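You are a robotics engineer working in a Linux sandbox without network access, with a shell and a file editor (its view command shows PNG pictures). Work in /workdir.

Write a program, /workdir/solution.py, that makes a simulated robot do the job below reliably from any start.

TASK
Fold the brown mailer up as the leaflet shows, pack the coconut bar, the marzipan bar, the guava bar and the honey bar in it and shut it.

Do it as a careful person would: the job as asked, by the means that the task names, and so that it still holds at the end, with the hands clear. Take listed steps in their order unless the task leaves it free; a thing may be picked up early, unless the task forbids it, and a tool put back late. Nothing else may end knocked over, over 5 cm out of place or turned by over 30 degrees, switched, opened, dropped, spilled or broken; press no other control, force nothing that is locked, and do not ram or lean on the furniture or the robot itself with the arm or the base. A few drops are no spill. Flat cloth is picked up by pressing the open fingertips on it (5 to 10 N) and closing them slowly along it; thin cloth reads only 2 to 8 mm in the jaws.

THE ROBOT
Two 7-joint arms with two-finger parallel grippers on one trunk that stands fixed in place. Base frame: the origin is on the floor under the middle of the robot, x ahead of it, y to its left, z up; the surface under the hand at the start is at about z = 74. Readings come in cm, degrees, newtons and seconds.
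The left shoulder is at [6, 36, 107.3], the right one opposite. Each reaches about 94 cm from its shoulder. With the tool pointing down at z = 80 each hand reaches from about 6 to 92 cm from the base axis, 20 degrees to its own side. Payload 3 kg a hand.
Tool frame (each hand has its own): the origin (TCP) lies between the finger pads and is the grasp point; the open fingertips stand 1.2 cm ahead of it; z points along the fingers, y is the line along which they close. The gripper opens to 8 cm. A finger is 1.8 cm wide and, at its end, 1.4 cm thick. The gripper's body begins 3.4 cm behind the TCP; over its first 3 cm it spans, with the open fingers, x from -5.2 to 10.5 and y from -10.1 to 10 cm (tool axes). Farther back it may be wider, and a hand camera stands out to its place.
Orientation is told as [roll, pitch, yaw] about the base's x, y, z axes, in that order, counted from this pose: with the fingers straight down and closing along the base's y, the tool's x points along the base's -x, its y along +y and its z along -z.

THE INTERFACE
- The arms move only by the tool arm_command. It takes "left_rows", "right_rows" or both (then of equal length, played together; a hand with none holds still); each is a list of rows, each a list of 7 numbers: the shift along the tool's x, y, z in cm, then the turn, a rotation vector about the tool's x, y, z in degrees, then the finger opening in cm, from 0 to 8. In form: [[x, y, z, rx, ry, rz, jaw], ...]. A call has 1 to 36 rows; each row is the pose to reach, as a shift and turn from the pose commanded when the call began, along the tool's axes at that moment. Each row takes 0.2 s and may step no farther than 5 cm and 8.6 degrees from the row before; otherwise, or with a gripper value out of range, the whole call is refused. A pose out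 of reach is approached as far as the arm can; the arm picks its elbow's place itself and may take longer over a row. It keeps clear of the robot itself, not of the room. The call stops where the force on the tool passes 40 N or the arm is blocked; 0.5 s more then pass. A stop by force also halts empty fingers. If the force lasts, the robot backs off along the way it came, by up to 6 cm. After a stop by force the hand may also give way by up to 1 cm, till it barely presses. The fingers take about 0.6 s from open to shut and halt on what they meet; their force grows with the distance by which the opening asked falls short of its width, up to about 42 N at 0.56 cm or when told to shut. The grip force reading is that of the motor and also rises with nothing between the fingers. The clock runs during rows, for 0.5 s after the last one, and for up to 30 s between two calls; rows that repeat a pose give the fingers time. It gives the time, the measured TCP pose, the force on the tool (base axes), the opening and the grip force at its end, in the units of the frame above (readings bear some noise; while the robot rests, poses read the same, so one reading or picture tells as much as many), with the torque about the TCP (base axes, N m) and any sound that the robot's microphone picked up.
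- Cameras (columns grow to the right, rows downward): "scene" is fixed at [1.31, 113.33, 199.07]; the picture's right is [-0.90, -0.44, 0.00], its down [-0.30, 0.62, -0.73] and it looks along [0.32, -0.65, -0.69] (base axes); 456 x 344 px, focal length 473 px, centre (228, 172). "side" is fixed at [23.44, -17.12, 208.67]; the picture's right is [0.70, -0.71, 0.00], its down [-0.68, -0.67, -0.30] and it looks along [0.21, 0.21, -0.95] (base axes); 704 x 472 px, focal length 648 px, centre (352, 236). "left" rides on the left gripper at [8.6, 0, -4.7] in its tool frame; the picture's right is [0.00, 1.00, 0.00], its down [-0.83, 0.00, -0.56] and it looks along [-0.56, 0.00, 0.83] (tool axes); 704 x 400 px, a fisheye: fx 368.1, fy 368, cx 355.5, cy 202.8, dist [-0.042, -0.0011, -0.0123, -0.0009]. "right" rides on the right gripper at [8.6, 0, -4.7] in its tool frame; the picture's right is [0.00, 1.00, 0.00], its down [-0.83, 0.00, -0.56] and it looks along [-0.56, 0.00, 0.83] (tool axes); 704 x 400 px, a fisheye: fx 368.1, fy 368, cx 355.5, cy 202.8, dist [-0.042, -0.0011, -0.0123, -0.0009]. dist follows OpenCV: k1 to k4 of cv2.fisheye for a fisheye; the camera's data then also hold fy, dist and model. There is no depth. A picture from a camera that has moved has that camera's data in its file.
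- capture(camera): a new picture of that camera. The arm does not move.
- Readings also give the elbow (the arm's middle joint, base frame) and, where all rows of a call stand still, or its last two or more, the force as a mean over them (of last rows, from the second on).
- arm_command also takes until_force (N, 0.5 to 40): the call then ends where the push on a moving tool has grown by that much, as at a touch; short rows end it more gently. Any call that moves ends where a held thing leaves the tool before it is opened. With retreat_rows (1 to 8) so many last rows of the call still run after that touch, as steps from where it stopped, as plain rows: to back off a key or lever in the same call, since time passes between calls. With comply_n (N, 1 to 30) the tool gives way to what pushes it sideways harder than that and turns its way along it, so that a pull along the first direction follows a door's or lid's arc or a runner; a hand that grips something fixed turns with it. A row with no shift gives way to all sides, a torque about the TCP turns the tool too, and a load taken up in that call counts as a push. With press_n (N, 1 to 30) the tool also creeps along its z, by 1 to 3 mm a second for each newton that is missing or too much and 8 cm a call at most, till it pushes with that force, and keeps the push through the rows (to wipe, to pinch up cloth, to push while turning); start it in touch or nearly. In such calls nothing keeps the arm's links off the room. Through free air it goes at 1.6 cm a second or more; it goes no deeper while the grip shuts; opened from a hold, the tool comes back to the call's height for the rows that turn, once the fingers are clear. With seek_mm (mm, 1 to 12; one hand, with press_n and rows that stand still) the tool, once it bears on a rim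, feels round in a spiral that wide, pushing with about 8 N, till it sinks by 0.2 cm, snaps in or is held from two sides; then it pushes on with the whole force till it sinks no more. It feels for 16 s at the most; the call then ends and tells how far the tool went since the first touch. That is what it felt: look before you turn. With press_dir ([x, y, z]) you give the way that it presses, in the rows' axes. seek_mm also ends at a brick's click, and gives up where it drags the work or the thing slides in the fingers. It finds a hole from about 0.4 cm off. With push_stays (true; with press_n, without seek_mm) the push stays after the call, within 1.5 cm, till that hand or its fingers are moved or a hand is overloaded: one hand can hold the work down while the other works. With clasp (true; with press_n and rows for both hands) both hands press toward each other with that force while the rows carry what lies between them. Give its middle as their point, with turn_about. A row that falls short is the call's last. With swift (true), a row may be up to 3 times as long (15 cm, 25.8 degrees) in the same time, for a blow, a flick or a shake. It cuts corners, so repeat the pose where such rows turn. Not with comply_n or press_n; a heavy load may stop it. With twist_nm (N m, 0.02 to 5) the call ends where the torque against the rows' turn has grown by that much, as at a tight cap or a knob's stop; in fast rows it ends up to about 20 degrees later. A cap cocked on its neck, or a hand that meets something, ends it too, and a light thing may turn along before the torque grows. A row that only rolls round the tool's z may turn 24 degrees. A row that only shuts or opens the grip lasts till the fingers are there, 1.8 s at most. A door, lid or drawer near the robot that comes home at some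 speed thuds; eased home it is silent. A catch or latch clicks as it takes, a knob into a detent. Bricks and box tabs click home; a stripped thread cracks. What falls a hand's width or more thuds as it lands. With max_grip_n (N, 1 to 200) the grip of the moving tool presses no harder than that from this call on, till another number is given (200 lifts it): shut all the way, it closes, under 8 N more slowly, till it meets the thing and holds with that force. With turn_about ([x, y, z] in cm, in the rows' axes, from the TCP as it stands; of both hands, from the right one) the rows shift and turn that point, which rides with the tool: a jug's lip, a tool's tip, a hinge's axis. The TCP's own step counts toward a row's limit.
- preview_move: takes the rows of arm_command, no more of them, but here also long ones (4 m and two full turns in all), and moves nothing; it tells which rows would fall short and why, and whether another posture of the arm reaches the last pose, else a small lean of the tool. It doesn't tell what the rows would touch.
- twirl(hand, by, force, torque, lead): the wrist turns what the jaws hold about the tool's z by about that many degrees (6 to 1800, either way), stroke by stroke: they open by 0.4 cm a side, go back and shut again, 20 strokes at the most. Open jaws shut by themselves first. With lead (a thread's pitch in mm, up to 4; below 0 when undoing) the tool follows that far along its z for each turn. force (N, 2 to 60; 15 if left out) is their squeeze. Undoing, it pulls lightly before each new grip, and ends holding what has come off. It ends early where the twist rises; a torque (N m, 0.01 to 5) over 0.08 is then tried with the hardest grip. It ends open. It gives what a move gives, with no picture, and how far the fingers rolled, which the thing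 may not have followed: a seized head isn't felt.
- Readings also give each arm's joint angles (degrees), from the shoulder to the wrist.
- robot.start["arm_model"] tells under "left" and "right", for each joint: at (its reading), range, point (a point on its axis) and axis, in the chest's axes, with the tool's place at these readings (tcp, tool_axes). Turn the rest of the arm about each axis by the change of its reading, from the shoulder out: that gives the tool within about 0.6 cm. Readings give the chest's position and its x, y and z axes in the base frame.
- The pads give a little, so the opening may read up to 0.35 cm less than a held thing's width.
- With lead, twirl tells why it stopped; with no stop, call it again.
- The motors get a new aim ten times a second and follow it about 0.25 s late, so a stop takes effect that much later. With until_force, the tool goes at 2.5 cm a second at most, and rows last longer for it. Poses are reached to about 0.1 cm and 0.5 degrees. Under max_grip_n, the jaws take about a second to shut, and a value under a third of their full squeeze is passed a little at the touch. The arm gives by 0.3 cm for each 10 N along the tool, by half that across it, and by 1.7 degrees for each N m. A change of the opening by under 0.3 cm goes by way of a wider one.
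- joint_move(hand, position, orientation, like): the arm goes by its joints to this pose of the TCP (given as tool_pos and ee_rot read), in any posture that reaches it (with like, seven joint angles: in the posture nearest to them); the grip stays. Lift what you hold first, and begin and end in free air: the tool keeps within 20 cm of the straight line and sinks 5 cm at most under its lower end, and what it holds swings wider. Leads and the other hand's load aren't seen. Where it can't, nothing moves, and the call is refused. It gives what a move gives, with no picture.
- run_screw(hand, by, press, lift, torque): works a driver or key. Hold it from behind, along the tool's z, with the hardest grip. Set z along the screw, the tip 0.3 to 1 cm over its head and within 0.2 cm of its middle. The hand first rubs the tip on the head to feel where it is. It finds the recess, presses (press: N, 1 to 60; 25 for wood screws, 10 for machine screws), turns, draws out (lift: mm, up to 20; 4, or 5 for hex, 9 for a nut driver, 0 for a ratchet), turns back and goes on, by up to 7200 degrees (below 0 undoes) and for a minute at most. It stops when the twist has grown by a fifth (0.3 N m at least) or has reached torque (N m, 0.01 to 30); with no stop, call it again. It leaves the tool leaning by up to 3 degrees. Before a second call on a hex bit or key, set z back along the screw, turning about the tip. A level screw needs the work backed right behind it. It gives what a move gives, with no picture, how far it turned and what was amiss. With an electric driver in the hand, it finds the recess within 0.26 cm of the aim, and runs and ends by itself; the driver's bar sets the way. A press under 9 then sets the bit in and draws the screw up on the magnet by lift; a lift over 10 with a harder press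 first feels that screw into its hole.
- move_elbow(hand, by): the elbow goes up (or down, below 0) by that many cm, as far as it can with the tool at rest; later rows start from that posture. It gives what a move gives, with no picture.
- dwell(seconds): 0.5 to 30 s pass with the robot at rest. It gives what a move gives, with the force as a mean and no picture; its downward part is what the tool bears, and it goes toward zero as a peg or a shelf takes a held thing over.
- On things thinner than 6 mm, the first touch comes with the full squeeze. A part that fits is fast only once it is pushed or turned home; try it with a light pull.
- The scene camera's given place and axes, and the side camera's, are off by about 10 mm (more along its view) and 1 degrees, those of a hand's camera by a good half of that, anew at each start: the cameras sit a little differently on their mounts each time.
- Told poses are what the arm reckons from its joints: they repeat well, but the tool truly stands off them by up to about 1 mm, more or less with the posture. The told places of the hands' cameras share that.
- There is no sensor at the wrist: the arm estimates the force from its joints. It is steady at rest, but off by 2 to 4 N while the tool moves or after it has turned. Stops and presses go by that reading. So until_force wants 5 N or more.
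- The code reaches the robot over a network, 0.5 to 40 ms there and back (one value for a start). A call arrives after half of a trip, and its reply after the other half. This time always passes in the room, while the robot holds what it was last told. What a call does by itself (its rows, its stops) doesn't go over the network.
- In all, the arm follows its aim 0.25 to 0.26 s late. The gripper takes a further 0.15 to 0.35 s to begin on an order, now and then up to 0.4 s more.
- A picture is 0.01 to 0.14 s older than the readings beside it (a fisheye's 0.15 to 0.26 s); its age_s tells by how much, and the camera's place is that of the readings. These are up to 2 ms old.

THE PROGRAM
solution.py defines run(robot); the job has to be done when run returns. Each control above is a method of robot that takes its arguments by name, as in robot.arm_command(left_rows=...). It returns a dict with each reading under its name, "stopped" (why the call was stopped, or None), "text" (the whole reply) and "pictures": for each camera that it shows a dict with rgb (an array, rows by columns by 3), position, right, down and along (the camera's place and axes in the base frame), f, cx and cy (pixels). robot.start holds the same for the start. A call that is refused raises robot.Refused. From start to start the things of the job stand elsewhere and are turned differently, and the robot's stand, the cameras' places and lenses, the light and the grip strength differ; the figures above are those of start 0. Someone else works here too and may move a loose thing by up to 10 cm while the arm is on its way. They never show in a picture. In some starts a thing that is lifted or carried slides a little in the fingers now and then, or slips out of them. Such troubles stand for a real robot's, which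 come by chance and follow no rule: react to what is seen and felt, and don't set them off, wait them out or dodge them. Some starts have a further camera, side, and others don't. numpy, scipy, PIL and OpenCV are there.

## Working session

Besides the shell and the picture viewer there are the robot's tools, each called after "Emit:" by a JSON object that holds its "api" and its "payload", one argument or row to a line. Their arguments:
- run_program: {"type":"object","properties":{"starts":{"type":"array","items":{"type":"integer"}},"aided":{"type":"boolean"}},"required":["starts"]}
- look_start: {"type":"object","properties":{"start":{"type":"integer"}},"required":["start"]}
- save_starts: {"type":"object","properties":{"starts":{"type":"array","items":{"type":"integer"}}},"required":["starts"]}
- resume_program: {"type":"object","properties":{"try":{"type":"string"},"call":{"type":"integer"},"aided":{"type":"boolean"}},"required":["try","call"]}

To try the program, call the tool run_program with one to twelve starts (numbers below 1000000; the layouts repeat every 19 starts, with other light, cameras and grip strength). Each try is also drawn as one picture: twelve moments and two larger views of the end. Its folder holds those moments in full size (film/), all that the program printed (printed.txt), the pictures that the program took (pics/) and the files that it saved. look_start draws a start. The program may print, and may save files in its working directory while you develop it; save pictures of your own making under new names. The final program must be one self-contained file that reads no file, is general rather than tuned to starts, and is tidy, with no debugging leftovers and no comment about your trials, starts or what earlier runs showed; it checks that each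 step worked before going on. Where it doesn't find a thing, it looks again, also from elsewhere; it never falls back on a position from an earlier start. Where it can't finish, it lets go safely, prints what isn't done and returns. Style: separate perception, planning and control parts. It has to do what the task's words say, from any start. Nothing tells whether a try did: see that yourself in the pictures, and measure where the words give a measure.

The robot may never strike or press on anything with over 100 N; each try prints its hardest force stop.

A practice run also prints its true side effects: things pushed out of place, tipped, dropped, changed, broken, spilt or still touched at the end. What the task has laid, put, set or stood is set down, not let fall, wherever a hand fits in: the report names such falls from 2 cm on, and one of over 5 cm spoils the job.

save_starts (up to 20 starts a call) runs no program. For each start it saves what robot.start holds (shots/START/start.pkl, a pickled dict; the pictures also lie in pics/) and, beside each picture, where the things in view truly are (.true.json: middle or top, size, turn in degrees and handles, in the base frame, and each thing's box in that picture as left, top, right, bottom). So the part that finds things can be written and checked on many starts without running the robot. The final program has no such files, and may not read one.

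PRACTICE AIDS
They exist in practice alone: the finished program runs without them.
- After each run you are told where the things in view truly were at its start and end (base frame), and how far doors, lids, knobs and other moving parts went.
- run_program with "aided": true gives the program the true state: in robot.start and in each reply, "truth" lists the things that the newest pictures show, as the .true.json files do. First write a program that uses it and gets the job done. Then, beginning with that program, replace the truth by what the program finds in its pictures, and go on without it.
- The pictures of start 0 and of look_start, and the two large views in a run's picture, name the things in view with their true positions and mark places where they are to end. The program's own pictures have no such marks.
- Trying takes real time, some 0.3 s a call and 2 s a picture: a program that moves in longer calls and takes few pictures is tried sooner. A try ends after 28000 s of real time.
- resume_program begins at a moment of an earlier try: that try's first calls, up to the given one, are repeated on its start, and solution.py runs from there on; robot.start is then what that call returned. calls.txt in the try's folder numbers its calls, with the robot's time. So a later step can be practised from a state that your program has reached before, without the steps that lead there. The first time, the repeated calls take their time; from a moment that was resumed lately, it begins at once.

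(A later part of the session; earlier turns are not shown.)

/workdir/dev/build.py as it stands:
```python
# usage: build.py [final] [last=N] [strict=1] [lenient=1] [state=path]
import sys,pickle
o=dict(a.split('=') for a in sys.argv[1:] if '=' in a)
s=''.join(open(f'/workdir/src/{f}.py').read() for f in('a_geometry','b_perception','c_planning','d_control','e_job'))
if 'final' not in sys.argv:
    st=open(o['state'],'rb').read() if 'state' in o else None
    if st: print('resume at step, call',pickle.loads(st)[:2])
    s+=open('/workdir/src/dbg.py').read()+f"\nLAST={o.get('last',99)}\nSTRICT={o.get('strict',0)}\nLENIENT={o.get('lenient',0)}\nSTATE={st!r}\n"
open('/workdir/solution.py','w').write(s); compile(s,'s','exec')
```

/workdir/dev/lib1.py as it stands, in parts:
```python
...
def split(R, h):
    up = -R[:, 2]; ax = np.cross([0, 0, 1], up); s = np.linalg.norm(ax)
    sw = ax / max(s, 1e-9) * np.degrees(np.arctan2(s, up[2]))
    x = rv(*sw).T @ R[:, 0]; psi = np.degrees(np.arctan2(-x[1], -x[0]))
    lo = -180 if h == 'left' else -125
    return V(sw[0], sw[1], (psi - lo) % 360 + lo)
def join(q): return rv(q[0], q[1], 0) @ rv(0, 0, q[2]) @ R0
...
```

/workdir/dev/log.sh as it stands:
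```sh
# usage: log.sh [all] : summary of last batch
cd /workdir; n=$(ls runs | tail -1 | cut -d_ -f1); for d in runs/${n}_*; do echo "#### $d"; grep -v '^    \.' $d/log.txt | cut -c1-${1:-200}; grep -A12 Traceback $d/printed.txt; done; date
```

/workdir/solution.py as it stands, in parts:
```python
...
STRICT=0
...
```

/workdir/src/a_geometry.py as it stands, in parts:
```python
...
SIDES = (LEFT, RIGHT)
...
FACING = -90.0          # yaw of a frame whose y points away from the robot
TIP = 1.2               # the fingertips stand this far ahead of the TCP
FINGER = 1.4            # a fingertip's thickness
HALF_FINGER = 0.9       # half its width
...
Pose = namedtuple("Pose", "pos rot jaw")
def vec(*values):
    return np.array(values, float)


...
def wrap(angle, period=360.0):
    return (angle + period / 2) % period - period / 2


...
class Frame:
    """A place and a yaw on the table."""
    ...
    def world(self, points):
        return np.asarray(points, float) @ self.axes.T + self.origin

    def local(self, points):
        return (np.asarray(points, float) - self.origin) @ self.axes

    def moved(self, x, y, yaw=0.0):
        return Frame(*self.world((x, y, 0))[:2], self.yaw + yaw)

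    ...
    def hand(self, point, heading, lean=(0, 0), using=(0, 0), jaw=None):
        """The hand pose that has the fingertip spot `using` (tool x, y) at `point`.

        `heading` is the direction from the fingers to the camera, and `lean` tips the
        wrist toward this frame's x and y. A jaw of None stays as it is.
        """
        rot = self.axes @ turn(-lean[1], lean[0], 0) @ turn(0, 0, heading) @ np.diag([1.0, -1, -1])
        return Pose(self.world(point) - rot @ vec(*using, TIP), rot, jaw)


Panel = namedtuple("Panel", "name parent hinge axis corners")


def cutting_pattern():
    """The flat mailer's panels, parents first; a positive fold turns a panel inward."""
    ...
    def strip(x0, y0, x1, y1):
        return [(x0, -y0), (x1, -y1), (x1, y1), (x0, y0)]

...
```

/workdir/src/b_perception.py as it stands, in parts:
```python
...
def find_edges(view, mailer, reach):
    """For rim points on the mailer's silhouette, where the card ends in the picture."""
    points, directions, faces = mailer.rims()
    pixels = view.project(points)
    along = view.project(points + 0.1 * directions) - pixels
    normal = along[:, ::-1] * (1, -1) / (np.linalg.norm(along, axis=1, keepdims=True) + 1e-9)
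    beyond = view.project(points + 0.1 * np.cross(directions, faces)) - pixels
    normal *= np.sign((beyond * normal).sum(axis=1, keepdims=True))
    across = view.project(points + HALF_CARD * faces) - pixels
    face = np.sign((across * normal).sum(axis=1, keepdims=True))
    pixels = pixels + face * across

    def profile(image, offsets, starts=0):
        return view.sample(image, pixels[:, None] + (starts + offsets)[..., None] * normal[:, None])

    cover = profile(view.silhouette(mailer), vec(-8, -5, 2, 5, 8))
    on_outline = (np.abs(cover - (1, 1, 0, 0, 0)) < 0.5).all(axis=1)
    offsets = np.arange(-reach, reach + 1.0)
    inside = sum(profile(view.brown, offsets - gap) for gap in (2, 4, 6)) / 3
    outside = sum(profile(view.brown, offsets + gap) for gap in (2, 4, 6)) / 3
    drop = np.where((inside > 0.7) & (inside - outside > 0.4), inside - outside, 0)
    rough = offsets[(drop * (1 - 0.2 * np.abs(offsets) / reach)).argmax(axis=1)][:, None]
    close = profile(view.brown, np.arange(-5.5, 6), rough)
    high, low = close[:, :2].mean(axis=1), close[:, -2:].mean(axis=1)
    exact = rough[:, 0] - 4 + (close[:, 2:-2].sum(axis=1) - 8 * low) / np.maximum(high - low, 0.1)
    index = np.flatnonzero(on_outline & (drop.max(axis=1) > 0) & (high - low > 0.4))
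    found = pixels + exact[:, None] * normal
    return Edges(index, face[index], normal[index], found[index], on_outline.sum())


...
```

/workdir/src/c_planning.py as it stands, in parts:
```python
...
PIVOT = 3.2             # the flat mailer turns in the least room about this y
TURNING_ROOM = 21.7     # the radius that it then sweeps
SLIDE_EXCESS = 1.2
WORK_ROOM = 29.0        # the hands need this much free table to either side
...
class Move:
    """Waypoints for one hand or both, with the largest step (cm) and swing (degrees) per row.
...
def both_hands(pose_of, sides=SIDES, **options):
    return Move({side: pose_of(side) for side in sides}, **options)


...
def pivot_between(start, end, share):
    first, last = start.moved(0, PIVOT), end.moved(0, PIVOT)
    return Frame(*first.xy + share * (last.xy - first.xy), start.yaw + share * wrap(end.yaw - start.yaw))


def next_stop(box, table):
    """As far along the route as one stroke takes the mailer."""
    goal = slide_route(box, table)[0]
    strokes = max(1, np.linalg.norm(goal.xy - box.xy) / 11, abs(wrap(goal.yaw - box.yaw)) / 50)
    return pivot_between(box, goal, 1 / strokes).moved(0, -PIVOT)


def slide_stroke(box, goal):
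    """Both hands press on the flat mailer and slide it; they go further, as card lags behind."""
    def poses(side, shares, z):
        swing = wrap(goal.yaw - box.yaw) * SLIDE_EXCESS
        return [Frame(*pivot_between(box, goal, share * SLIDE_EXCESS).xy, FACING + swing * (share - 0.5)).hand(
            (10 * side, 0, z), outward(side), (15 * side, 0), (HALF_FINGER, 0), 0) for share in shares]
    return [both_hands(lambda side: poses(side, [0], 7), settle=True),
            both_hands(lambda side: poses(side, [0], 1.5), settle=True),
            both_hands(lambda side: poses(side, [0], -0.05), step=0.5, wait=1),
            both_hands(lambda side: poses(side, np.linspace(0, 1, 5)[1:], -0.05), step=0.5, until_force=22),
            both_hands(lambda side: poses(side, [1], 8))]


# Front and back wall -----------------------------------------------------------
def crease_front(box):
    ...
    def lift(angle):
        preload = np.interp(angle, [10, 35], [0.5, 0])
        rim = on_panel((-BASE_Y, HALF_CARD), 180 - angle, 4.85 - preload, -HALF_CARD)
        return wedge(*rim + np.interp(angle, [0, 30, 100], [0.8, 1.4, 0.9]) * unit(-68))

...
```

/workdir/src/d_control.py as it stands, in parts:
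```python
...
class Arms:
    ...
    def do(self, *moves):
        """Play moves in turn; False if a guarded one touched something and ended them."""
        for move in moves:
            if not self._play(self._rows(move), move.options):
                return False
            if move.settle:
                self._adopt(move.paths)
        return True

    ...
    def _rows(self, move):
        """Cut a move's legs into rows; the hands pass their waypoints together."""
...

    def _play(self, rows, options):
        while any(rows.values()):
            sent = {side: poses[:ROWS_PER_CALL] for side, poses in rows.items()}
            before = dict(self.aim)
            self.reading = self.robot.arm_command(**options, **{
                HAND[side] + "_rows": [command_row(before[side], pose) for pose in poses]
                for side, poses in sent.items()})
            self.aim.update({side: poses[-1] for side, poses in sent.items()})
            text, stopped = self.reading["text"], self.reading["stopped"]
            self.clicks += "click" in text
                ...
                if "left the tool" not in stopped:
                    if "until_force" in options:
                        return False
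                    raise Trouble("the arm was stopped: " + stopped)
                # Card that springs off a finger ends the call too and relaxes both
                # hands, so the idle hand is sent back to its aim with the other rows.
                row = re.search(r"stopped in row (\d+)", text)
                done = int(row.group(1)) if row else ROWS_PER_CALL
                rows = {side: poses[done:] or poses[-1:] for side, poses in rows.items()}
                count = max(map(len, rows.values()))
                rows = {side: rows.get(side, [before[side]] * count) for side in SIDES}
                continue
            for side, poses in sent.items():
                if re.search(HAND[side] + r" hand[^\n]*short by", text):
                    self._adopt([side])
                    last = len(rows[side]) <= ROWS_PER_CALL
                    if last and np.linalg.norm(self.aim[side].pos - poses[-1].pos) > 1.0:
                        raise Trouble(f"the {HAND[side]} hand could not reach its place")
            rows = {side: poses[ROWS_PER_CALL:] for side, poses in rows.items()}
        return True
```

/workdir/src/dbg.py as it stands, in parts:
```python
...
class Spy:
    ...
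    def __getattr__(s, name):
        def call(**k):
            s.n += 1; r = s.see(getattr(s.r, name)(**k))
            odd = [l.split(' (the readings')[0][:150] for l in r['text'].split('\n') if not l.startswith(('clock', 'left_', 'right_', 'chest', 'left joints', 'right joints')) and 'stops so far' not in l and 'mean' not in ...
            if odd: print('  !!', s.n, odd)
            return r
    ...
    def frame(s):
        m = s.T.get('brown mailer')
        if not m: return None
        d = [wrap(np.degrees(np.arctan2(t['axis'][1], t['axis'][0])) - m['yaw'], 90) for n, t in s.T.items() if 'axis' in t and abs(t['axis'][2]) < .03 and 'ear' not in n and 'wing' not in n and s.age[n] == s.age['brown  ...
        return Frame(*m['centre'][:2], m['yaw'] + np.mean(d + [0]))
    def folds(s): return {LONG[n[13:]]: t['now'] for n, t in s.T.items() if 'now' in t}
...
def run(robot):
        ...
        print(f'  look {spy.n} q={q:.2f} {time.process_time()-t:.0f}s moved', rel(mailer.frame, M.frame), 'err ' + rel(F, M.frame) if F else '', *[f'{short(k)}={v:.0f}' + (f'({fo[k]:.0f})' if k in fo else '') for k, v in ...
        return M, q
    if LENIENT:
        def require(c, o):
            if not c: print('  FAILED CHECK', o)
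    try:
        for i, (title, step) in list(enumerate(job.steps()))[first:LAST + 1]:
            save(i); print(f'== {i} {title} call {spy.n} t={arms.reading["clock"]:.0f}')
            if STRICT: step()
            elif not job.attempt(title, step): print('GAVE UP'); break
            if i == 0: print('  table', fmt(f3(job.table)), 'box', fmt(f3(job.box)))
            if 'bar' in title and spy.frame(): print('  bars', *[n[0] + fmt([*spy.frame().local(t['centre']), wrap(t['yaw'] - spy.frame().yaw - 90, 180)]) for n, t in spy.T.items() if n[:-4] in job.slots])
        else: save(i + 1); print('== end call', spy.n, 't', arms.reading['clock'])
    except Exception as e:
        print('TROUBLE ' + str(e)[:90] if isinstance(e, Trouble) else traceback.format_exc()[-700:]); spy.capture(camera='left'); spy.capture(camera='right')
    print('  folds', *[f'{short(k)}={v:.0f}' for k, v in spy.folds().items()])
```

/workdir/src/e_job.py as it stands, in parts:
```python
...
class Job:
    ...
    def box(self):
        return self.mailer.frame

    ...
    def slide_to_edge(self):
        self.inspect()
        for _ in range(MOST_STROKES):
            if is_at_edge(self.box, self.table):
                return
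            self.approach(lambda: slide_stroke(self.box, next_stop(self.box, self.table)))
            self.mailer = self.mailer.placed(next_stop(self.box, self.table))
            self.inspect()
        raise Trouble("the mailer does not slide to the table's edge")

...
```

```bash
cd /workdir && cat > dev/sub.py <<'EOF'
def sub(f,*pairs):
    p=f'/workdir/src/{f}.py'; s=open(p).read()
    for a,b in zip(pairs[::2],pairs[1::2]):
        assert s.count(a)==1,(s.count(a),a); s=s.replace(a,b)
    open(p,'w').write(s)
def redef(f,start,new):
    """replace the def/class beginning with `start` (incl. indentation) up to the next one at the same or lower level"""
    import re
    p=f'/workdir/src/{f}.py'; s=open(p).read(); assert s.count('\n'+start)==1,(s.count('\n'+start),start)
    i=s.index('\n'+start)+1; ind=len(start)-len(start.lstrip())
    m=re.compile(r'\n+(?= {0,%d}\S)'%ind).search(s,i); j=m.start() if m else len(s.rstrip())
    open(p,'w').write(s[:i]+new.strip('\n')+s[j:] if new else s[:i]+s[m.end():])
A,B,C,D,E='a_geometry','b_perception','c_planning','d_control','e_job'
EOF
python3 - <<'EOF'
exec(open('/workdir/dev/sub.py').read())
sub(A,'''        return Pose(self.world(point) - rot @ vec(*using, TIP), rot, jaw)
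''','''        return Pose(self.world(point) - rot @ vec(*using, TIP), rot, jaw)

    def corner(self, point, heading, lean):
        """The pose of a shut hand that has the lowest corner of its fingertips at `point`."""
        downhill = -np.sign(self.hand(point, heading, lean).rot[2, :2])
        return self.hand(point, heading, lean, downhill * (HALF_FINGER, FINGER), 0)
''')
redef(C,'def slide_stroke','''
def slide_stroke(box, goal):
    """Both hands press a fingertip's corner on the flat mailer and slide it; they go further, as card lags."""
    def poses(side, shares, z):
        swing = wrap(goal.yaw - box.yaw) * SLIDE_EXCESS
        return [Frame(*pivot_between(box, goal, share * SLIDE_EXCESS).xy, FACING + swing * (share - 0.5)).corner(
            (10 * side, 0, z), 50 * side - 90, (24 * side, 0)) for share in shares]
    return [both_hands(lambda side: poses(side, [0], 7), settle=True),
            both_hands(lambda side: poses(side, [0], 1.5), settle=True),
            both_hands(lambda side: poses(side, [0], -0.25), step=0.5, wait=1),
            both_hands(lambda side: poses(side, np.linspace(0, 1, 5)[1:], -0.25), step=0.8, swing=4, wait=1),
            both_hands(lambda side: poses(side, [1], 8))]
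''')
sub(C,'SLIDE_EXCESS = 1.2','SLIDE_EXCESS = 1.12','[10, 35], [0.5, 0]','[10, 35], [0.2, 0]')
sub(B,'(high - low > 0.4))','(high - low > 0.4) & np.isfinite(exact))')
EOF
python3 dev/build.py last=6 strict=1
```

```text
(no output)
```

Emit:
{"api": "run_program", "payload": {
  "starts": [0,2],
  "aided": true
}}

```text
start 0: the program ran to its end; ended at 25 s after 18 calls; force stops 0; side effects: none; picture: runs/052_start0/film.png
truly, at the start (base frame, cm): brown mailer middle [46.9, 6.9, 74.1], turned -70.0 degrees; coconut bar middle [59.1, 29.3, 74.8], turned 174.0 degrees; brown mailer inside top [47.3, 7.1, 74.3], turned -70.0 degrees; marzipan bar middle [47.0, 33.0, 74.8], turned 114.0 degrees; guava bar middle [51.0, -27.0, 74.8], turned 122.0 degrees; honey bar middle [74.7, -16.6, 74.8], turned -131.0 degrees; brown mailer left back ear middle [49.8, 20.5, 74.1], turned to 0.0 degrees (shut 90.0, open 0.0); brown mailer left lid wing middle [57.5, 22.0, 74.1], turned to 0.0 degrees (shut 90.0, open 0.0); brown mailer left inner wall middle [40.7, 23.6, 74.1], turned to 0.0 degrees (shut 90.0, open 0.0); brown mailer left wall top middle [41.6, 21.1, 74.1], turned to 0.0 degrees (shut 90.0, open 0.0); brown mailer left outer wall middle [42.6, 18.5, 74.1], turned to -0.0 degrees (shut 90.0, open 0.0); brown mailer right inner wall middle [53.1, -9.7, 74.1], turned to 0.0 degrees (shut 90.0, open 0.0); brown mailer right wall top middle [52.2, -7.2, 74.1], turned to 0.0 degrees (shut 90.0, open 0.0); brown mailer left front ear middle [35.8, 15.3, 74.1], turned to -0.0 degrees (shut 90.0, open 0.0); brown mailer back wall middle [54.0, 9.6, 74.1], turned to -0.0 degrees (shut 90.0, open 0.0); brown mailer lid middle [61.0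, 12.2, 74.1], turned to -0.0 degrees (shut 90.0, open 0.0)
truly, at the end (base frame, cm): brown mailer middle [46.9, 6.9, 74.1], turned -70.0 degrees; coconut bar middle [59.1, 29.4, 74.8], turned 175.0 degrees; brown mailer inside top [47.3, 7.1, 74.3], turned -70.0 degrees; marzipan bar middle [47.0, 33.0, 74.8], turned 114.0 degrees; guava bar middle [51.0, -27.0, 74.8], turned 122.0 degrees; honey bar middle [74.7, -16.6, 74.8], turned -131.0 degrees; brown mailer left lid wing middle [57.5, 22.0, 74.1], turned to 0.0 degrees (shut 90.0, open 0.0); brown mailer left back ear middle [49.8, 20.5, 74.1], turned to 0.0 degrees (shut 90.0, open 0.0); brown mailer tuck flap middle [67.6, 14.6, 74.1], turned to -0.0 degrees (shut 90.0, open 0.0); brown mailer lid middle [61.0, 12.2, 74.1], turned to -0.0 degrees (shut 90.0, open 0.0); brown mailer left inner wall middle [40.7, 23.6, 74.1], turned to 0.0 degrees (shut 90.0, open 0.0); brown mailer left wall top middle [41.6, 21.1, 74.1], turned to 0.0 degrees (shut 90.0, open 0.0); brown mailer left outer wall middle [42.6, 18.5, 74.1], turned to -0.0 degrees (shut 90.0, open 0.0); brown mailer back wall middle [54.0, 9.6, 74.1], turned to -0.0 degrees (shut 90.0, open 0.0); brown mailer left front ear middle [35.8, 15.3, 74.1], turned to -0.0 degrees (shut 90.0, open 0.0); brown mailer right lid wing middle [64.8, 2.4, 74.1], turned to 0.0 degrees (shut 90.0, open 0.0)
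truly, parts that move: brown mailer left back ear turns from 90 (shut) to 0 (open) degrees: 0 at the start, 0 to 0 on the way, 0 at the end; brown mailer left lid wing turns from 90 (shut) to 0 (open) degrees: 0 at the start, 0 to 0 on the way, 0 at the end; brown mailer left inner wall turns from 90 (shut) to 0 (open) degrees: 0 at the start, 0 to 0 on the way, 0 at the end; brown mailer left wall top turns from 90 (shut) to 0 (open) degrees: 0 at the start, 0 to 0 on the way, 0 at the end; brown mailer left outer wall turns from 90 (shut) to 0 (open) degrees: -0 at the start, -0 to -0 on the way, -0 at the end; brown mailer right inner wall turns from 90 (shut) to 0 (open) degrees: 0 at the start, 0 to 0 on the way, 0 at the end; brown mailer right wall top turns from 90 (shut) to 0 (open) degrees: 0 at the start, 0 to 0 on the way, 0 at the end; brown mailer left front ear turns from 90 (shut) to 0 (open) degrees: -0 at the start, -0 to -0 on the way, -0 at the end

start 2: the program ran to its end; ended at 25 s after 19 calls; force stops 0; side effects: none; picture: runs/052_start2/film.png
truly, at the start (base frame, cm): brown mailer middle [41.3, -8.8, 74.1], turned 48.0 degrees; coconut bar middle [45.4, 18.2, 74.8], turned -131.0 degrees; brown mailer inside top [41.0, -8.5, 74.3], turned 48.0 degrees; marzipan bar middle [42.6, 32.0, 74.8], turned -54.0 degrees; guava bar middle [33.6, -31.0, 74.8], turned 166.0 degrees; honey bar middle [44.3, -29.1, 74.8], turned -20.0 degrees; brown mailer right inner wall middle [53.3, 4.3, 74.1], turned to 0.0 degrees (shut 90.0, open 0.0); brown mailer right wall top middle [51.5, 2.3, 74.1], turned to -0.0 degrees (shut 90.0, open 0.0); brown mailer right back ear middle [43.7, 4.9, 74.1], turned to 0.0 degrees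 (shut 90.0, open 0.0); brown mailer right outer wall middle [49.6, 0.3, 74.1], turned to -0.0 degrees (shut 90.0, open 0.0); brown mailer right lid wing middle [37.2, 9.1, 74.1], turned to 0.0 degrees (shut 90.0, open 0.0); brown mailer left front ear middle [38.9, -22.5, 74.1], turned to -0.0 degrees (shut 90.0, open 0.0); brown mailer front wall middle [46.9, -13.9, 74.1], turned to 0.0 degrees (shut 90.0, open 0.0); brown mailer right front ear middle [54.7, -5.2, 74.1], turned to -0.0 degrees (shut 90.0, open 0.0); brown mailer left outer wall middle [33.0, -17.9, 74.1], turned to -0.0 degrees (shut 90.0, open 0.0); brown mailer left wall top middle [31.1, -19.9, 74.1], turned to 0.0 degrees (shut 90.0, open 0.0)
truly, at the end (base frame, cm): brown mailer middle [41.3, -8.8, 74.1], turned 48.0 degrees; coconut bar middle [47.9, 24.2, 74.8], turned -80.0 degrees; brown mailer inside top [41.0, -8.5, 74.3], turned 48.0 degrees; marzipan bar middle [42.6, 32.0, 74.8], turned -54.0 degrees; guava bar middle [33.6, -31.0, 74.8], turned 166.0 degrees; honey bar middle [44.3, -29.1, 74.8], turned -20.0 degrees; brown mailer right lid wing middle [37.2, 9.1, 74.1], turned to 0.0 degrees (shut 90.0, open 0.0); brown mailer left front ear middle [38.9, -22.5, 74.1], turned to -0.0 degrees (shut 90.0, open 0.0); brown mailer right back ear middle [43.7, 4.9, 74.1], turned to 0.0 degrees (shut 90.0, open 0.0); brown mailer right inner wall middle [53.3, 4.3, 74.1], turned to 0.0 degrees (shut 90.0, open 0.0); brown mailer front wall middle [46.9, -13.9, 74.1], turned to 0.0 degrees (shut 90.0, open 0.0); brown mailer right wall top middle [51.5, 2.3, 74.1], turned to -0.0 degrees (shut 90.0, open 0.0); brown mailer left outer wall middle [33.0, -17.9, 74.1], turned to -0.0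 degrees (shut 90.0, open 0.0); brown mailer left wall top middle [31.1, -19.9, 74.1], turned to 0.0 degrees (shut 90.0, open 0.0); brown mailer right outer wall middle [49.6, 0.3, 74.1], turned to -0.0 degrees (shut 90.0, open 0.0); brown mailer left inner wall middle [29.3, -21.9, 74.1], turned to 0.0 degrees (shut 90.0, open 0.0)
truly, parts that move: brown mailer right inner wall turns from 90 (shut) to 0 (open) degrees: 0 at the start, 0 to 0 on the way, 0 at the end; brown mailer right wall top turns from 90 (shut) to 0 (open) degrees: -0 at the start, -0 to -0 on the way, -0 at the end; brown mailer right back ear turns from 90 (shut) to 0 (open) degrees: 0 at the start, 0 to 0 on the way, 0 at the end; brown mailer right outer wall turns from 90 (shut) to 0 (open) degrees: -0 at the start, -0 to -0 on the way, -0 at the end; brown mailer right lid wing turns from 90 (shut) to 0 (open) degrees: 0 at the start, 0 to 0 on the way, 0 at the end; brown mailer left front ear turns from 90 (shut) to 0 (open) degrees: -0 at the start, -0 to -0 on the way, -0 at the end; brown mailer front wall turns from 90 (shut) to 0 (open) degrees: 0 at the start, 0 to 0 on the way, 0 at the end; brown mailer right front ear turns from 90 (shut) to 0 (open) degrees: -0 at the start, -0 to -0 on the way, -0 at the end
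```

```bash
cd /workdir && sh dev/log.sh 220
```

```text
#### runs/052_start0
== 0 find the mailer and the bars call 0 t=0
  table [34.7,0.3,-89.5] box [46.9,7.0,-69.7]
  bars
== 1 make room on the table call 9 t=9
  !! 15 ['stopped in row 3 (left hand): the held thing left the tool; the commanded pose is now the measured one']
TROUBLE the bar is not between the fingers
  folds lbe=0 lw=0 li=0 lt=0 lo=-0 ri=0 rt=0 lfe=-0 B=-0 L=-0 ro=-0 rfe=-0 rbe=0 T=-0 rw=0
#### runs/052_start2
== 0 find the mailer and the bars call 0 t=0
  table [25.0,0.2,-89.5] box [41.3,-8.8,47.6]
  bars
== 1 make room on the table call 9 t=9
  !! 16 ['stopped in row 14 (left hand): the held thing left the tool; the commanded pose is now the measured one']
 **{
                   ~~~~~~~~~~~~~~~~~~~~~~^^^^^^^^^^^^^^^
        HAND[side] + "_rows": [command_row(before[side], pose) for pose in poses]
        ^^^^^^^^^^^^^^^^^^^^^^^^^^^^^^^^^^^^^^^^^^^^^^^^^^^^^^^^^^^^^^^^^^^^^^^^^
        for side, poses in sent.items()})
        ^^^^^^^^^^^^^^^^^^^^^^^^^^^^^^^^^
  File "solution.py", line 1396, in call
    s.n += 1; r = s.see(getattr(s.r, name)(**k))
                        ~~~~~~~~~~~~~~~~~~^^^^^
           ~~~~~~~~~~~~^^
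Refused: row 1 steps farther than a row can; nothing moved

  folds ri=0 rt=-0 rbe=0 ro=-0 rw=0 lfe=-0 F=0 rfe=-0 lo=-0 lt=0 li=0 L=-0 B=-0 T=-0
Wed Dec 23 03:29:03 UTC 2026
```

```bash
cd /workdir && python3 - <<'EOF'
exec(open('/workdir/dev/sub.py').read())
sub(D,'''            if not self._play(self._rows(move), move.options):''','''            if not self._play(move):''',
'''    def _play(self, rows, options):
''','''    def _play(self, move):
        rows, options = self._rows(move), move.options
''',
'''                rows = {side: poses[done:] or poses[-1:] for side, poses in rows.items()}
                count = max(map(len, rows.values()))
                rows = {side: rows.get(side, [before[side]] * count) for side in SIDES}
''','''                rest = {side: poses[done:] or poses[-1:] for side, poses in rows.items()}
                rows = self._rows(Move({**before, **rest}))
''')
sub('dbg',"if STRICT: step()","if STRICT and 'room' not in title and 'pack' not in title: step()","traceback.format_exc()[-700:]","''.join(l for l in traceback.format_exc().splitlines(1) if '^^' not in l)[-600:]")
EOF
python3 dev/build.py last=6 strict=1
```

```text
(no output)
```

Emit:
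{"api": "run_program", "payload": {
  "starts": [0,2],
  "aided": true
}}

```text
start 0: the program ran to its end; ended at 88 s after 54 calls; force stops 1, the hardest at 40 N; side effects: parcel is still touched; parcel right side is still touched; picture: runs/053_start0/film.png
truly, at the start (base frame, cm): brown mailer middle [46.9, 6.9, 74.1], turned -70.0 degrees; coconut bar middle [59.1, 29.3, 74.8], turned 174.0 degrees; brown mailer inside top [47.3, 7.1, 74.3], turned -70.0 degrees; marzipan bar middle [47.0, 33.0, 74.8], turned 114.0 degrees; guava bar middle [51.0, -27.0, 74.8], turned 122.0 degrees; honey bar middle [74.7, -16.6, 74.8], turned -131.0 degrees; brown mailer left back ear middle [49.8, 20.5, 74.1], turned to 0.0 degrees (shut 90.0, open 0.0); brown mailer left lid wing middle [57.5, 22.0, 74.1], turned to 0.0 degrees (shut 90.0, open 0.0); brown mailer left inner wall middle [40.7, 23.6, 74.1], turned to 0.0 degrees (shut 90.0, open 0.0); brown mailer left wall top middle [41.6, 21.1, 74.1], turned to 0.0 degrees (shut 90.0, open 0.0); brown mailer left outer wall middle [42.6, 18.5, 74.1], turned to -0.0 degrees (shut 90.0, open 0.0); brown mailer right inner wall middle [53.1, -9.7, 74.1], turned to 0.0 degrees (shut 90.0, open 0.0); brown mailer right wall top middle [52.2, -7.2, 74.1], turned to 0.0 degrees (shut 90.0, open 0.0); brown mailer left front ear middle [35.8, 15.3, 74.1], turned to -0.0 degrees (shut 90.0, open 0.0); brown mailer back wall middle [54.0, 9.6, 74.1], turned to -0.0 degrees (shut 90.0, open 0.0); brown mailer lid middle [61.0, 12.2, 74.1], turned to -0.0 degrees (shut 90.0, open 0.0)
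truly, at the end (base frame, cm): brown mailer middle [43.7, 0.6, 74.2], turned -85.0 degrees; coconut bar middle [58.4, 33.5, 74.8], turned -179.0 degrees; brown mailer inside top [44.1, 0.7, 74.3], turned -85.0 degrees; marzipan bar middle [47.0, 33.0, 74.8], turned 114.0 degrees; guava bar middle [43.4, -32.6, 74.8], turned 0.0 degrees; honey bar middle [63.0, -32.5, 74.8], turned -180.0 degrees; brown mailer right outer wall middle [44.7, -11.6, 74.2], turned to -0.0 degrees (shut 90.0, open 0.0); brown mailer left back ear middle [50.2, 12.9, 74.2], turned to 0.1 degrees (shut 90.0, open 0.0); brown mailer left outer wall middle [42.7, 12.9, 74.2], turned to 0.1 degrees (shut 90.0, open 0.0); brown mailer right wall top middle [44.9, -14.4, 74.2], turned to 0.4 degrees (shut 90.0, open 0.0); brown mailer right front ear middle [37.2, -11.6, 74.2], turned to 0.0 degrees (shut 90.0, open 0.0); brown mailer left wall top middle [42.4, 15.7, 74.2], turned to -0.0 degrees (shut 90.0, open 0.0); brown mailer right back ear middle [52.1, -10.4, 74.2], turned to 0.1 degrees (shut 90.0, open 0.0); brown mailer right inner wall middle [45.2, -17.1, 74.2], turned to 0.0 degrees (shut 90.0, open 0.0); brown mailer back wall middle [51.3, 1.3, 74.2], turned to 0.0 degrees (shut 90.0, open 0.0); brown mailer left inner wall middle [42.2, 18.4, 74.2], turned to -0.0 degrees (shut 90.0, open 0.0)
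truly, parts that move: brown mailer left back ear turns from 90 (shut) to 0 (open) degrees: 0 at the start, 0 to 0.1 on the way, 0.1 at the end; brown mailer left lid wing turns from 90 (shut) to 0 (open) degrees: 0 at the start, 0 to 0 on the way, 0 at the end; brown mailer left inner wall turns from 90 (shut) to 0 (open) degrees: 0 at the start, 0 to 0 on the way, -0 at the end; brown mailer left wall top turns from 90 (shut) to 0 (open) degrees: 0 at the start, 0 to 0 on the way, -0 at the end; brown mailer left outer wall turns from 90 (shut) to 0 (open) degrees: -0 at the start, -0 to 0.1 on the way, 0.1 at the end; brown mailer right inner wall turns from 90 (shut) to 0 (open) degrees: 0 at the start, 0 to 0 on the way, 0 at the end; brown mailer right wall top turns from 90 (shut) to 0 (open) degrees: 0 at the start, 0 to 0.4 on the way, 0.4 at the end; brown mailer left front ear turns from 90 (shut) to 0 (open) degrees: -0 at the start, -0 to -0 on the way, -0 at the end

start 2: the program ran to its end; ended at 43 s after 30 calls; force stops 1, the hardest at 40 N; side effects: parcel is still touched; parcel back is still touched; parcel lid is still touched; picture: runs/053_start2/film.png
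truly, at the start (base frame, cm): brown mailer middle [41.3, -8.8, 74.1], turned 48.0 degrees; coconut bar middle [45.4, 18.2, 74.8], turned -131.0 degrees; brown mailer inside top [41.0, -8.5, 74.3], turned 48.0 degrees; marzipan bar middle [42.6, 32.0, 74.8], turned -54.0 degrees; guava bar middle [33.6, -31.0, 74.8], turned 166.0 degrees; honey bar middle [44.3, -29.1, 74.8], turned -20.0 degrees; brown mailer right inner wall middle [53.3, 4.3, 74.1], turned to 0.0 degrees (shut 90.0, open 0.0); brown mailer right wall top middle [51.5, 2.3, 74.1], turned to -0.0 degrees (shut 90.0, open 0.0); brown mailer right back ear middle [43.7, 4.9, 74.1], turned to 0.0 degrees (shut 90.0, open 0.0); brown mailer right outer wall middle [49.6, 0.3, 74.1], turned to -0.0 degrees (shut 90.0, open 0.0); brown mailer right lid wing middle [37.2, 9.1, 74.1], turned to 0.0 degrees (shut 90.0, open 0.0); brown mailer left front ear middle [38.9, -22.5, 74.1], turned to -0.0 degrees (shut 90.0, open 0.0); brown mailer front wall middle [46.9, -13.9, 74.1], turned to 0.0 degrees (shut 90.0, open 0.0); brown mailer right front ear middle [54.7, -5.2, 74.1], turned to -0.0 degrees (shut 90.0, open 0.0); brown mailer left outer wall middle [33.0, -17.9, 74.1], turned to -0.0 degrees (shut 90.0, open 0.0); brown mailer left wall top middle [31.1, -19.9, 74.1], turned to 0.0 degrees (shut 90.0, open 0.0)
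truly, at the end (base frame, cm): brown mailer middle [42.2, -5.4, 74.1], turned 48.0 degrees; coconut bar middle [51.7, 33.4, 74.8], turned 0.0 degrees; brown mailer inside top [41.9, -5.1, 74.3], turned 48.0 degrees; marzipan bar middle [42.6, 32.0, 74.8], turned -54.0 degrees; guava bar middle [33.6, -31.0, 74.8], turned 166.0 degrees; honey bar middle [44.3, -29.1, 74.8], turned -20.0 degrees; brown mailer right back ear middle [44.6, 8.3, 74.2], turned to 1.3 degrees (shut 90.0, open 0.0); brown mailer left outer wall middle [33.9, -14.5, 74.2], turned to 0.7 degrees (shut 90.0, open 0.0); brown mailer right lid wing middle [38.0, 12.5, 74.2], turned to 1.4 degrees (shut 90.0, open 0.0); brown mailer back wall middle [36.6, -0.3, 74.1], turned to -0.0 degrees (shut 90.0, open 0.0); brown mailer left front ear middle [39.8, -19.1, 74.2], turned to 0.6 degrees (shut 90.0, open 0.0); brown mailer lid middle [31.1, 4.7, 74.2], turned to 0.2 degrees (shut 90.0, open 0.0); brown mailer front wall middle [47.8, -10.5, 74.2], turned to 0.7 degrees (shut 90.0, open 0.0); brown mailer left wall top middle [32.1, -16.5, 74.2], turned to -0.0 degrees (shut 90.0, open 0.0); brown mailer left back ear middle [28.8, -9.0, 74.2], turned to 1.4 degrees (shut 90.0, open 0.0); brown mailer left inner wall middle [30.2, -18.5, 74.2], turned to -0.0 degrees (shut 90.0, open 0.0)
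truly, parts that move: brown mailer right inner wall turns from 90 (shut) to 0 (open) degrees: 0 at the start, 0 to 0 on the way, 0 at the end; brown mailer right wall top turns from 90 (shut) to 0 (open) degrees: -0 at the start, -0 to -0 on the way, -0 at the end; brown mailer right back ear turns from 90 (shut) to 0 (open) degrees: 0 at the start, 0 to 1.5 on the way, 1.3 at the end; brown mailer right outer wall turns from 90 (shut) to 0 (open) degrees: -0 at the start, -0 to -0 on the way, -0 at the end; brown mailer right lid wing turns from 90 (shut) to 0 (open) degrees: 0 at the start, 0 to 1.4 on the way, 1.4 at the end; brown mailer left front ear turns from 90 (shut) to 0 (open) degrees: -0 at the start, -0 to 0.6 on the way, 0.6 at the end; brown mailer front wall turns from 90 (shut) to 0 (open) degrees: 0 at the start, 0 to 0.7 on the way, 0.7 at the end; brown mailer right front ear turns from 90 (shut) to 0 (open) degrees: -0 at the start, -0 to -0 on the way, -0 at the end
```

```bash
cd /workdir && sh dev/log.sh 220
```

```text
#### runs/053_start0
== 0 find the mailer and the bars call 0 t=0
  table [34.7,0.3,-89.5] box [46.9,7.0,-69.6]
  bars
== 1 make room on the table call 9 t=9
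== 2 crease the front wall call 43 t=75
  look 46 q=0.96 0s moved [-0.0,0.0,-0.0] err [-0.1,0.0,-0.0] F=-1
  !! 52 ['stopped in row 17 (right hand): the force on the tool passed its limit at 40 N']
TROUBLE the arm was stopped: stopped in row 17 (right hand): the force on the tool passed its limi
  folds lbe=0 lw=0 li=-0 lt=-0 lo=0 ri=0 rt=0 lfe=-0 B=0 L=-0 rfe=0 ro=-0 rbe=0 T=-0 rw=0
#### runs/053_start2
== 0 find the mailer and the bars call 0 t=0
  table [25.0,0.2,-89.5] box [41.3,-8.8,47.6]
  bars
== 1 make room on the table call 9 t=9
== 2 crease the front wall call 19 t=31
  look 22 q=0.95 0s moved [0.0,0.0,0.0] err [-0.0,0.0,0.1] F=-0(0)
  !! 28 ['stopped in row 8 (left hand): the force on the tool passed its limit at 40 N']
TROUBLE the arm was stopped: stopped in row 8 (left hand): the force on the tool passed its limit 
  folds ri=0 rt=-0 rbe=1 ro=-0 rw=1 lfe=1 F=1 rfe=-0 lo=1 lt=-0 li=-0 L=0 B=-0 T=-0 lbe=1
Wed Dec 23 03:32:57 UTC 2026
```

```bash
cd /workdir && python3 - <<'EOF'
exec(open('/workdir/dev/sub.py').read())
redef(C,'def slide_stroke','''
def slide_spots(course, table):
    """For each hand a spot to press on: clear of creases, on the table, and abreast of the other."""
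    def awkwardness(pair):
        left, right = (np.array([table.local(frame.world((*spot, 0))) for frame in course]) for spot in pair)
        gap, nearest = right - left, min(left[:, 1].min(), right[:, 1].min())
        return (np.abs(gap[:, 0] - 23).max() + 0.5 * np.abs(gap[:, 1]).max() + 10 * max(4 - nearest, 0)
                + 0.4 * np.linalg.norm(np.mean(pair, axis=0) - (0, PIVOT)) + max(34 - table.xy[0] - nearest, 0))
    spots = [(side * x, y) for side in SIDES for x, y in PRESS_SPOTS]
    return dict(zip(SIDES, min(itertools.permutations(spots, 2), key=awkwardness)))


def slide_stroke(box, table):
    """Both hands press a fingertip's corner on the flat mailer and slide it; they go further, as card lags."""
    goal = next_stop(box, table)
    course = [pivot_between(box, goal, share).moved(0, -PIVOT) for share in np.linspace(0, SLIDE_EXCESS, 5)]
    spots = slide_spots(course, table)

    def over(frames, z, **options):
        return both_hands(lambda side: [Frame(*frame.moved(*spots[side]).xy, FACING).corner(
            (0, 0, z), 50 * side - 90, (24 * side, 0)) for frame in frames], **options)

    return [over(course[:1], 7, settle=True),
            over(course[:1], 1.5, settle=True),
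            over(course[:1], -0.15, step=0.5, wait=1),
            over(course[1:], -0.15, step=0.5, until_force=20),
            over(course[-1:], 8)]
''')
sub(C,'SLIDE_EXCESS = 1.12\n','SLIDE_EXCESS = 1.12\nPRESS_SPOTS = ((12.3, 0), (6, -1.5), (6, 1.5), (3.5, -7.6), (6.5, -7.6), (6.5, 7.6), (0, 15), (5, 13.5), (5, 16.5))\n')
sub(E,'slide_stroke(self.box, next_stop(self.box, self.table))','slide_stroke(self.box, self.table)')
sub('dbg',"l.split(' (the readings')[0][:150]","l.split(' (the readings')[0].split('; the commanded')[0][:130]","if 'bar' in title and","if 'pack' in title and","for k, v in spy.folds().items()])\n","for k, v in spy.folds().items() if abs(v) > 1.5])\n")
EOF
python3 dev/build.py last=6 strict=1
```

```text
(no output)
```

Emit:
{"api": "run_program", "payload": {
  "starts": [0,2],
  "aided": true
}}

```text
start 0: the program ran to its end; ended at 133 s after 72 calls; force stops 0; side effects: parcel front is still touched; parcel back is still touched; picture: runs/054_start0/film.png
truly, at the start (base frame, cm): brown mailer middle [46.9, 6.9, 74.1], turned -70.0 degrees; coconut bar middle [59.1, 29.3, 74.8], turned 174.0 degrees; brown mailer inside top [47.3, 7.1, 74.3], turned -70.0 degrees; marzipan bar middle [47.0, 33.0, 74.8], turned 114.0 degrees; guava bar middle [51.0, -27.0, 74.8], turned 122.0 degrees; honey bar middle [74.7, -16.6, 74.8], turned -131.0 degrees; brown mailer left back ear middle [49.8, 20.5, 74.1], turned to 0.0 degrees (shut 90.0, open 0.0); brown mailer left lid wing middle [57.5, 22.0, 74.1], turned to 0.0 degrees (shut 90.0, open 0.0); brown mailer left inner wall middle [40.7, 23.6, 74.1], turned to 0.0 degrees (shut 90.0, open 0.0); brown mailer left wall top middle [41.6, 21.1, 74.1], turned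 to 0.0 degrees (shut 90.0, open 0.0); brown mailer left outer wall middle [42.6, 18.5, 74.1], turned to -0.0 degrees (shut 90.0, open 0.0); brown mailer right inner wall middle [53.1, -9.7, 74.1], turned to 0.0 degrees (shut 90.0, open 0.0); brown mailer right wall top middle [52.2, -7.2, 74.1], turned to 0.0 degrees (shut 90.0, open 0.0); brown mailer left front ear middle [35.8, 15.3, 74.1], turned to -0.0 degrees (shut 90.0, open 0.0); brown mailer back wall middle [54.0, 9.6, 74.1], turned to -0.0 degrees (shut 90.0, open 0.0); brown mailer lid middle [61.0, 12.2, 74.1], turned to -0.0 degrees (shut 90.0, open 0.0)
truly, at the end (base frame, cm): brown mailer middle [44.0, 0.0, 77.2], turned -90.0 degrees; coconut bar middle [58.5, 33.6, 74.8], turned -180.0 degrees; brown mailer inside top [44.5, 0.0, 77.1], turned -90.0 degrees; marzipan bar middle [47.0, 33.0, 74.8], turned 114.0 degrees; guava bar middle [51.3, -32.6, 74.8], turned 0.0 degrees; honey bar middle [63.1, -32.4, 74.8], turned -180.0 degrees; brown mailer front wall middle [40.4, 0.0, 82.6], turned to 67.1 degrees (shut 90.0, open 0.0); brown mailer right back ear middle [50.5, -11.7, 74.2], turned to 0.6 degrees (shut 90.0, open 0.0); brown mailer back wall middle [50.7, 0.0, 74.2], turned to 34.2 degrees (shut 90.0, open 0.0); brown mailer right lid wing middle [58.2, -10.5, 74.2], turned to 0.9 degrees (shut 90.0, open 0.0); brown mailer left front ear middle [40.4, 11.7, 82.5], turned to 0.0 degrees (shut 90.0, open 0.0); brown mailer lid middle [58.1, 0.0, 74.2], turned to 1.8 degrees (shut 90.0, open 0.0); brown mailer right outer wall middle [44.0, -12.3, 77.3], turned to 0.7 degrees (shut 90.0, open 0.0); brown mailer left outer wall middle [44.1, 12.3, 77.3], turned to 0.2 degrees (shut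 90.0, open 0.0); brown mailer right wall top middle [44.0, -15.1, 77.3], turned to 0.3 degrees (shut 90.0, open 0.0); brown mailer left wall top middle [44.1, 15.1, 77.3], turned to 0.3 degrees (shut 90.0, open 0.0)
truly, parts that move: brown mailer left back ear turns from 90 (shut) to 0 (open) degrees: 0 at the start, 0 to 0.1 on the way, 0.1 at the end; brown mailer left lid wing turns from 90 (shut) to 0 (open) degrees: 0 at the start, 0 to 0 on the way, 0 at the end; brown mailer left inner wall turns from 90 (shut) to 0 (open) degrees: 0 at the start, 0 to 0 on the way, -0 at the end; brown mailer left wall top turns from 90 (shut) to 0 (open) degrees: 0 at the start, 0 to 0.3 on the way, 0.3 at the end; brown mailer left outer wall turns from 90 (shut) to 0 (open) degrees: -0 at the start, -0 to 0.2 on the way, 0.2 at the end; brown mailer right inner wall turns from 90 (shut) to 0 (open) degrees: 0 at the start, 0 to 0 on the way, -0 at the end; brown mailer right wall top turns from 90 (shut) to 0 (open) degrees: 0 at the start, 0 to 0.4 on the way, 0.3 at the end; brown mailer left front ear turns from 90 (shut) to 0 (open) degrees: -0 at the start, -0 to -0 on the way, 0 at the end

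start 2: the program ran to its end; ended at 147 s after 102 calls; force stops 1, the hardest at 40 N; side effects: none; picture: runs/054_start2/film.png
truly, at the start (base frame, cm): brown mailer middle [41.3, -8.8, 74.1], turned 48.0 degrees; coconut bar middle [45.4, 18.2, 74.8], turned -131.0 degrees; brown mailer inside top [41.0, -8.5, 74.3], turned 48.0 degrees; marzipan bar middle [42.6, 32.0, 74.8], turned -54.0 degrees; guava bar middle [33.6, -31.0, 74.8], turned 166.0 degrees; honey bar middle [44.3, -29.1, 74.8], turned -20.0 degrees; brown mailer right inner wall middle [53.3, 4.3, 74.1], turned to 0.0 degrees (shut 90.0, open 0.0); brown mailer right wall top middle [51.5, 2.3, 74.1], turned to -0.0 degrees (shut 90.0, open 0.0); brown mailer right back ear middle [43.7, 4.9, 74.1], turned to 0.0 degrees (shut 90.0, open 0.0); brown mailer right outer wall middle [49.6, 0.3, 74.1], turned to -0.0 degrees (shut 90.0, open 0.0); brown mailer right lid wing middle [37.2, 9.1, 74.1], turned to 0.0 degrees (shut 90.0, open 0.0); brown mailer left front ear middle [38.9, -22.5, 74.1], turned to -0.0 degrees (shut 90.0, open 0.0); brown mailer front wall middle [46.9, -13.9, 74.1], turned to 0.0 degrees (shut 90.0, open 0.0); brown mailer right front ear middle [54.7, -5.2, 74.1], turned to -0.0 degrees (shut 90.0, open 0.0); brown mailer left outer wall middle [33.0, -17.9, 74.1], turned to -0.0 degrees (shut 90.0, open 0.0); brown mailer left wall top middle [31.1, -19.9, 74.1], turned to 0.0 degrees (shut 90.0, open 0.0)
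truly, at the end (base frame, cm): brown mailer middle [32.6, 0.3, 74.2], turned -89.0 degrees; coconut bar middle [51.6, 33.4, 74.8], turned 0.0 degrees; brown mailer inside top [33.0, 0.3, 74.3], turned -89.0 degrees; marzipan bar middle [42.6, 32.0, 74.8], turned -54.0 degrees; guava bar middle [33.6, -31.0, 74.8], turned 166.0 degrees; honey bar middle [44.3, -29.1, 74.8], turned -20.0 degrees; brown mailer left outer wall middle [32.4, 12.6, 74.2], turned to -0.0 degrees (shut 90.0, open 0.0); brown mailer left wall top middle [32.4, 15.4, 74.2], turned to 0.3 degrees (shut 90.0, open 0.0); brown mailer right outer wall middle [32.7, -12.0, 74.2], turned to 0.0 degrees (shut 90.0, open 0.0); brown mailer left inner wall middle [32.3, 18.1, 74.2], turned to 0.0 degrees (shut 90.0, open 0.0); brown mailer left front ear middle [24.9, 11.9, 74.2], turned to 0.1 degrees (shut 90.0, open 0.0); brown mailer right wall top middle [32.8, -14.8, 74.2], turned to 1.0 degrees (shut 90.0, open 0.0); brown mailer left back ear middle [39.9, 12.1, 74.2], turned to 0.6 degrees (shut 90.0, open 0.0); brown mailer right inner wall middle [32.8, -17.5, 74.2], turned to -0.0 degrees (shut 90.0, open 0.0); brown mailer right front ear middle [25.3, -11.5, 74.2], turned to 0.2 degrees (shut 90.0, open 0.0); brown mailer right back ear middle [40.2, -11.3, 74.2], turned to 0.6 degrees (shut 90.0, open 0.0)
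truly, parts that move: brown mailer right inner wall turns from 90 (shut) to 0 (open) degrees: 0 at the start, 0 to 0 on the way, -0 at the end; brown mailer right wall top turns from 90 (shut) to 0 (open) degrees: -0 at the start, -0 to 1 on the way, 1 at the end; brown mailer right back ear turns from 90 (shut) to 0 (open) degrees: 0 at the start, 0 to 0.6 on the way, 0.6 at the end; brown mailer right outer wall turns from 90 (shut) to 0 (open) degrees: -0 at the start, -0 to 0.2 on the way, 0 at the end; brown mailer right lid wing turns from 90 (shut) to 0 (open) degrees: 0 at the start, 0 to 0.8 on the way, 0.8 at the end; brown mailer left front ear turns from 90 (shut) to 0 (open) degrees: -0 at the start, -0 to 0.1 on the way, 0.1 at the end; brown mailer front wall turns from 90 (shut) to 0 (open) degrees: 0 at the start, 0 to 0.2 on the way, 0.2 at the end; brown mailer right front ear turns from 90 (shut) to 0 (open) degrees: -0 at the start, -0 to 0.2 on the way, 0.2 at the end
```

```bash
cd /workdir && sh dev/log.sh 220
```

```text
#### runs/054_start0
== 0 find the mailer and the bars call 0 t=0
  table [34.7,0.3,-89.5] box [46.9,7.0,-69.7]
== 1 make room on the table call 9 t=9
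== 2 crease the front wall call 39 t=70
  look 42 q=0.96 0s moved [0.0,-0.0,-0.0] err [-0.0,0.0,-0.0] F=-1
  look 52 q=0.92 0s moved [0.4,-0.1,-0.6] err [0.0,-0.0,-0.1] F=-0
  look 62 q=0.89 0s moved [-0.0,0.4,0.1] err [-0.0,-0.0,0.1] F=49(48)
== 3 crease the back wall call 62 t=116
  !! 70 ['left hand out of reach, approached as far as the arm can: row 8 (row 8: the arm would meet the other arm; short by 0.6 cm and 1.0 ']
TROUBLE the left hand could not reach its place
  folds B=34 L=2 F=67
#### runs/054_start2
== 0 find the mailer and the bars call 0 t=0
  table [25.0,0.2,-89.5] box [41.3,-8.8,47.6]
== 1 make room on the table call 9 t=9
== 2 crease the front wall call 19 t=32
  look 22 q=0.96 0s moved [0.0,-0.0,0.0] err [-0.0,-0.0,0.1] F=0(0)
  look 32 q=0.97 0s moved [0.3,-0.0,0.5] err [-0.0,-0.0,0.2] F=0(0)
  !! 38 ['stopped in row 12 (left hand): the force on the tool changed by as much as was asked']
  look 42 q=0.94 1s moved [2.1,0.5,34.8] err [-0.0,-0.0,0.1] F=-0(0)
  !! 48 ['stopped in row 12 (right hand): the force on the tool changed by as much as was asked']
  look 52 q=0.96 1s moved [2.8,0.3,35.7] err [0.0,-0.0,0.0] F=-1(0)
  !! 58 ['stopped in row 21 (left hand): the force on the tool changed by as much as was asked']
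  look 62 q=0.95 1s moved [2.4,0.1,23.1] err [0.0,-0.0,0.2] F=0(0)
  !! 68 ['stopped in row 3 (left hand): the force on the tool passed its limit at 40 N']
  look 72 q=0.95 1s moved [3.4,1.7,48.6] err [-0.0,-0.0,0.1] F=-2(-0)
  !! 78 ['stopped in row 27 (right hand): the force on the tool changed by as much as was asked']
  look 82 q=0.94 0s moved [1.9,0.6,13.9] err [0.0,-0.1,0.4] F=-1(-0)
  look 92 q=0.96 0s moved [0.9,0.5,6.2] err [0.1,-0.0,-0.3] F=-1(0)
  !! 100 ["left hand out of reach, approached as far as the arm can: row 1 (row 1: the arm would meet the robot's body; short by 2.1 cm and 7"]
TROUBLE the left hand could not reach its place
  folds
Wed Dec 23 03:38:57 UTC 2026
```

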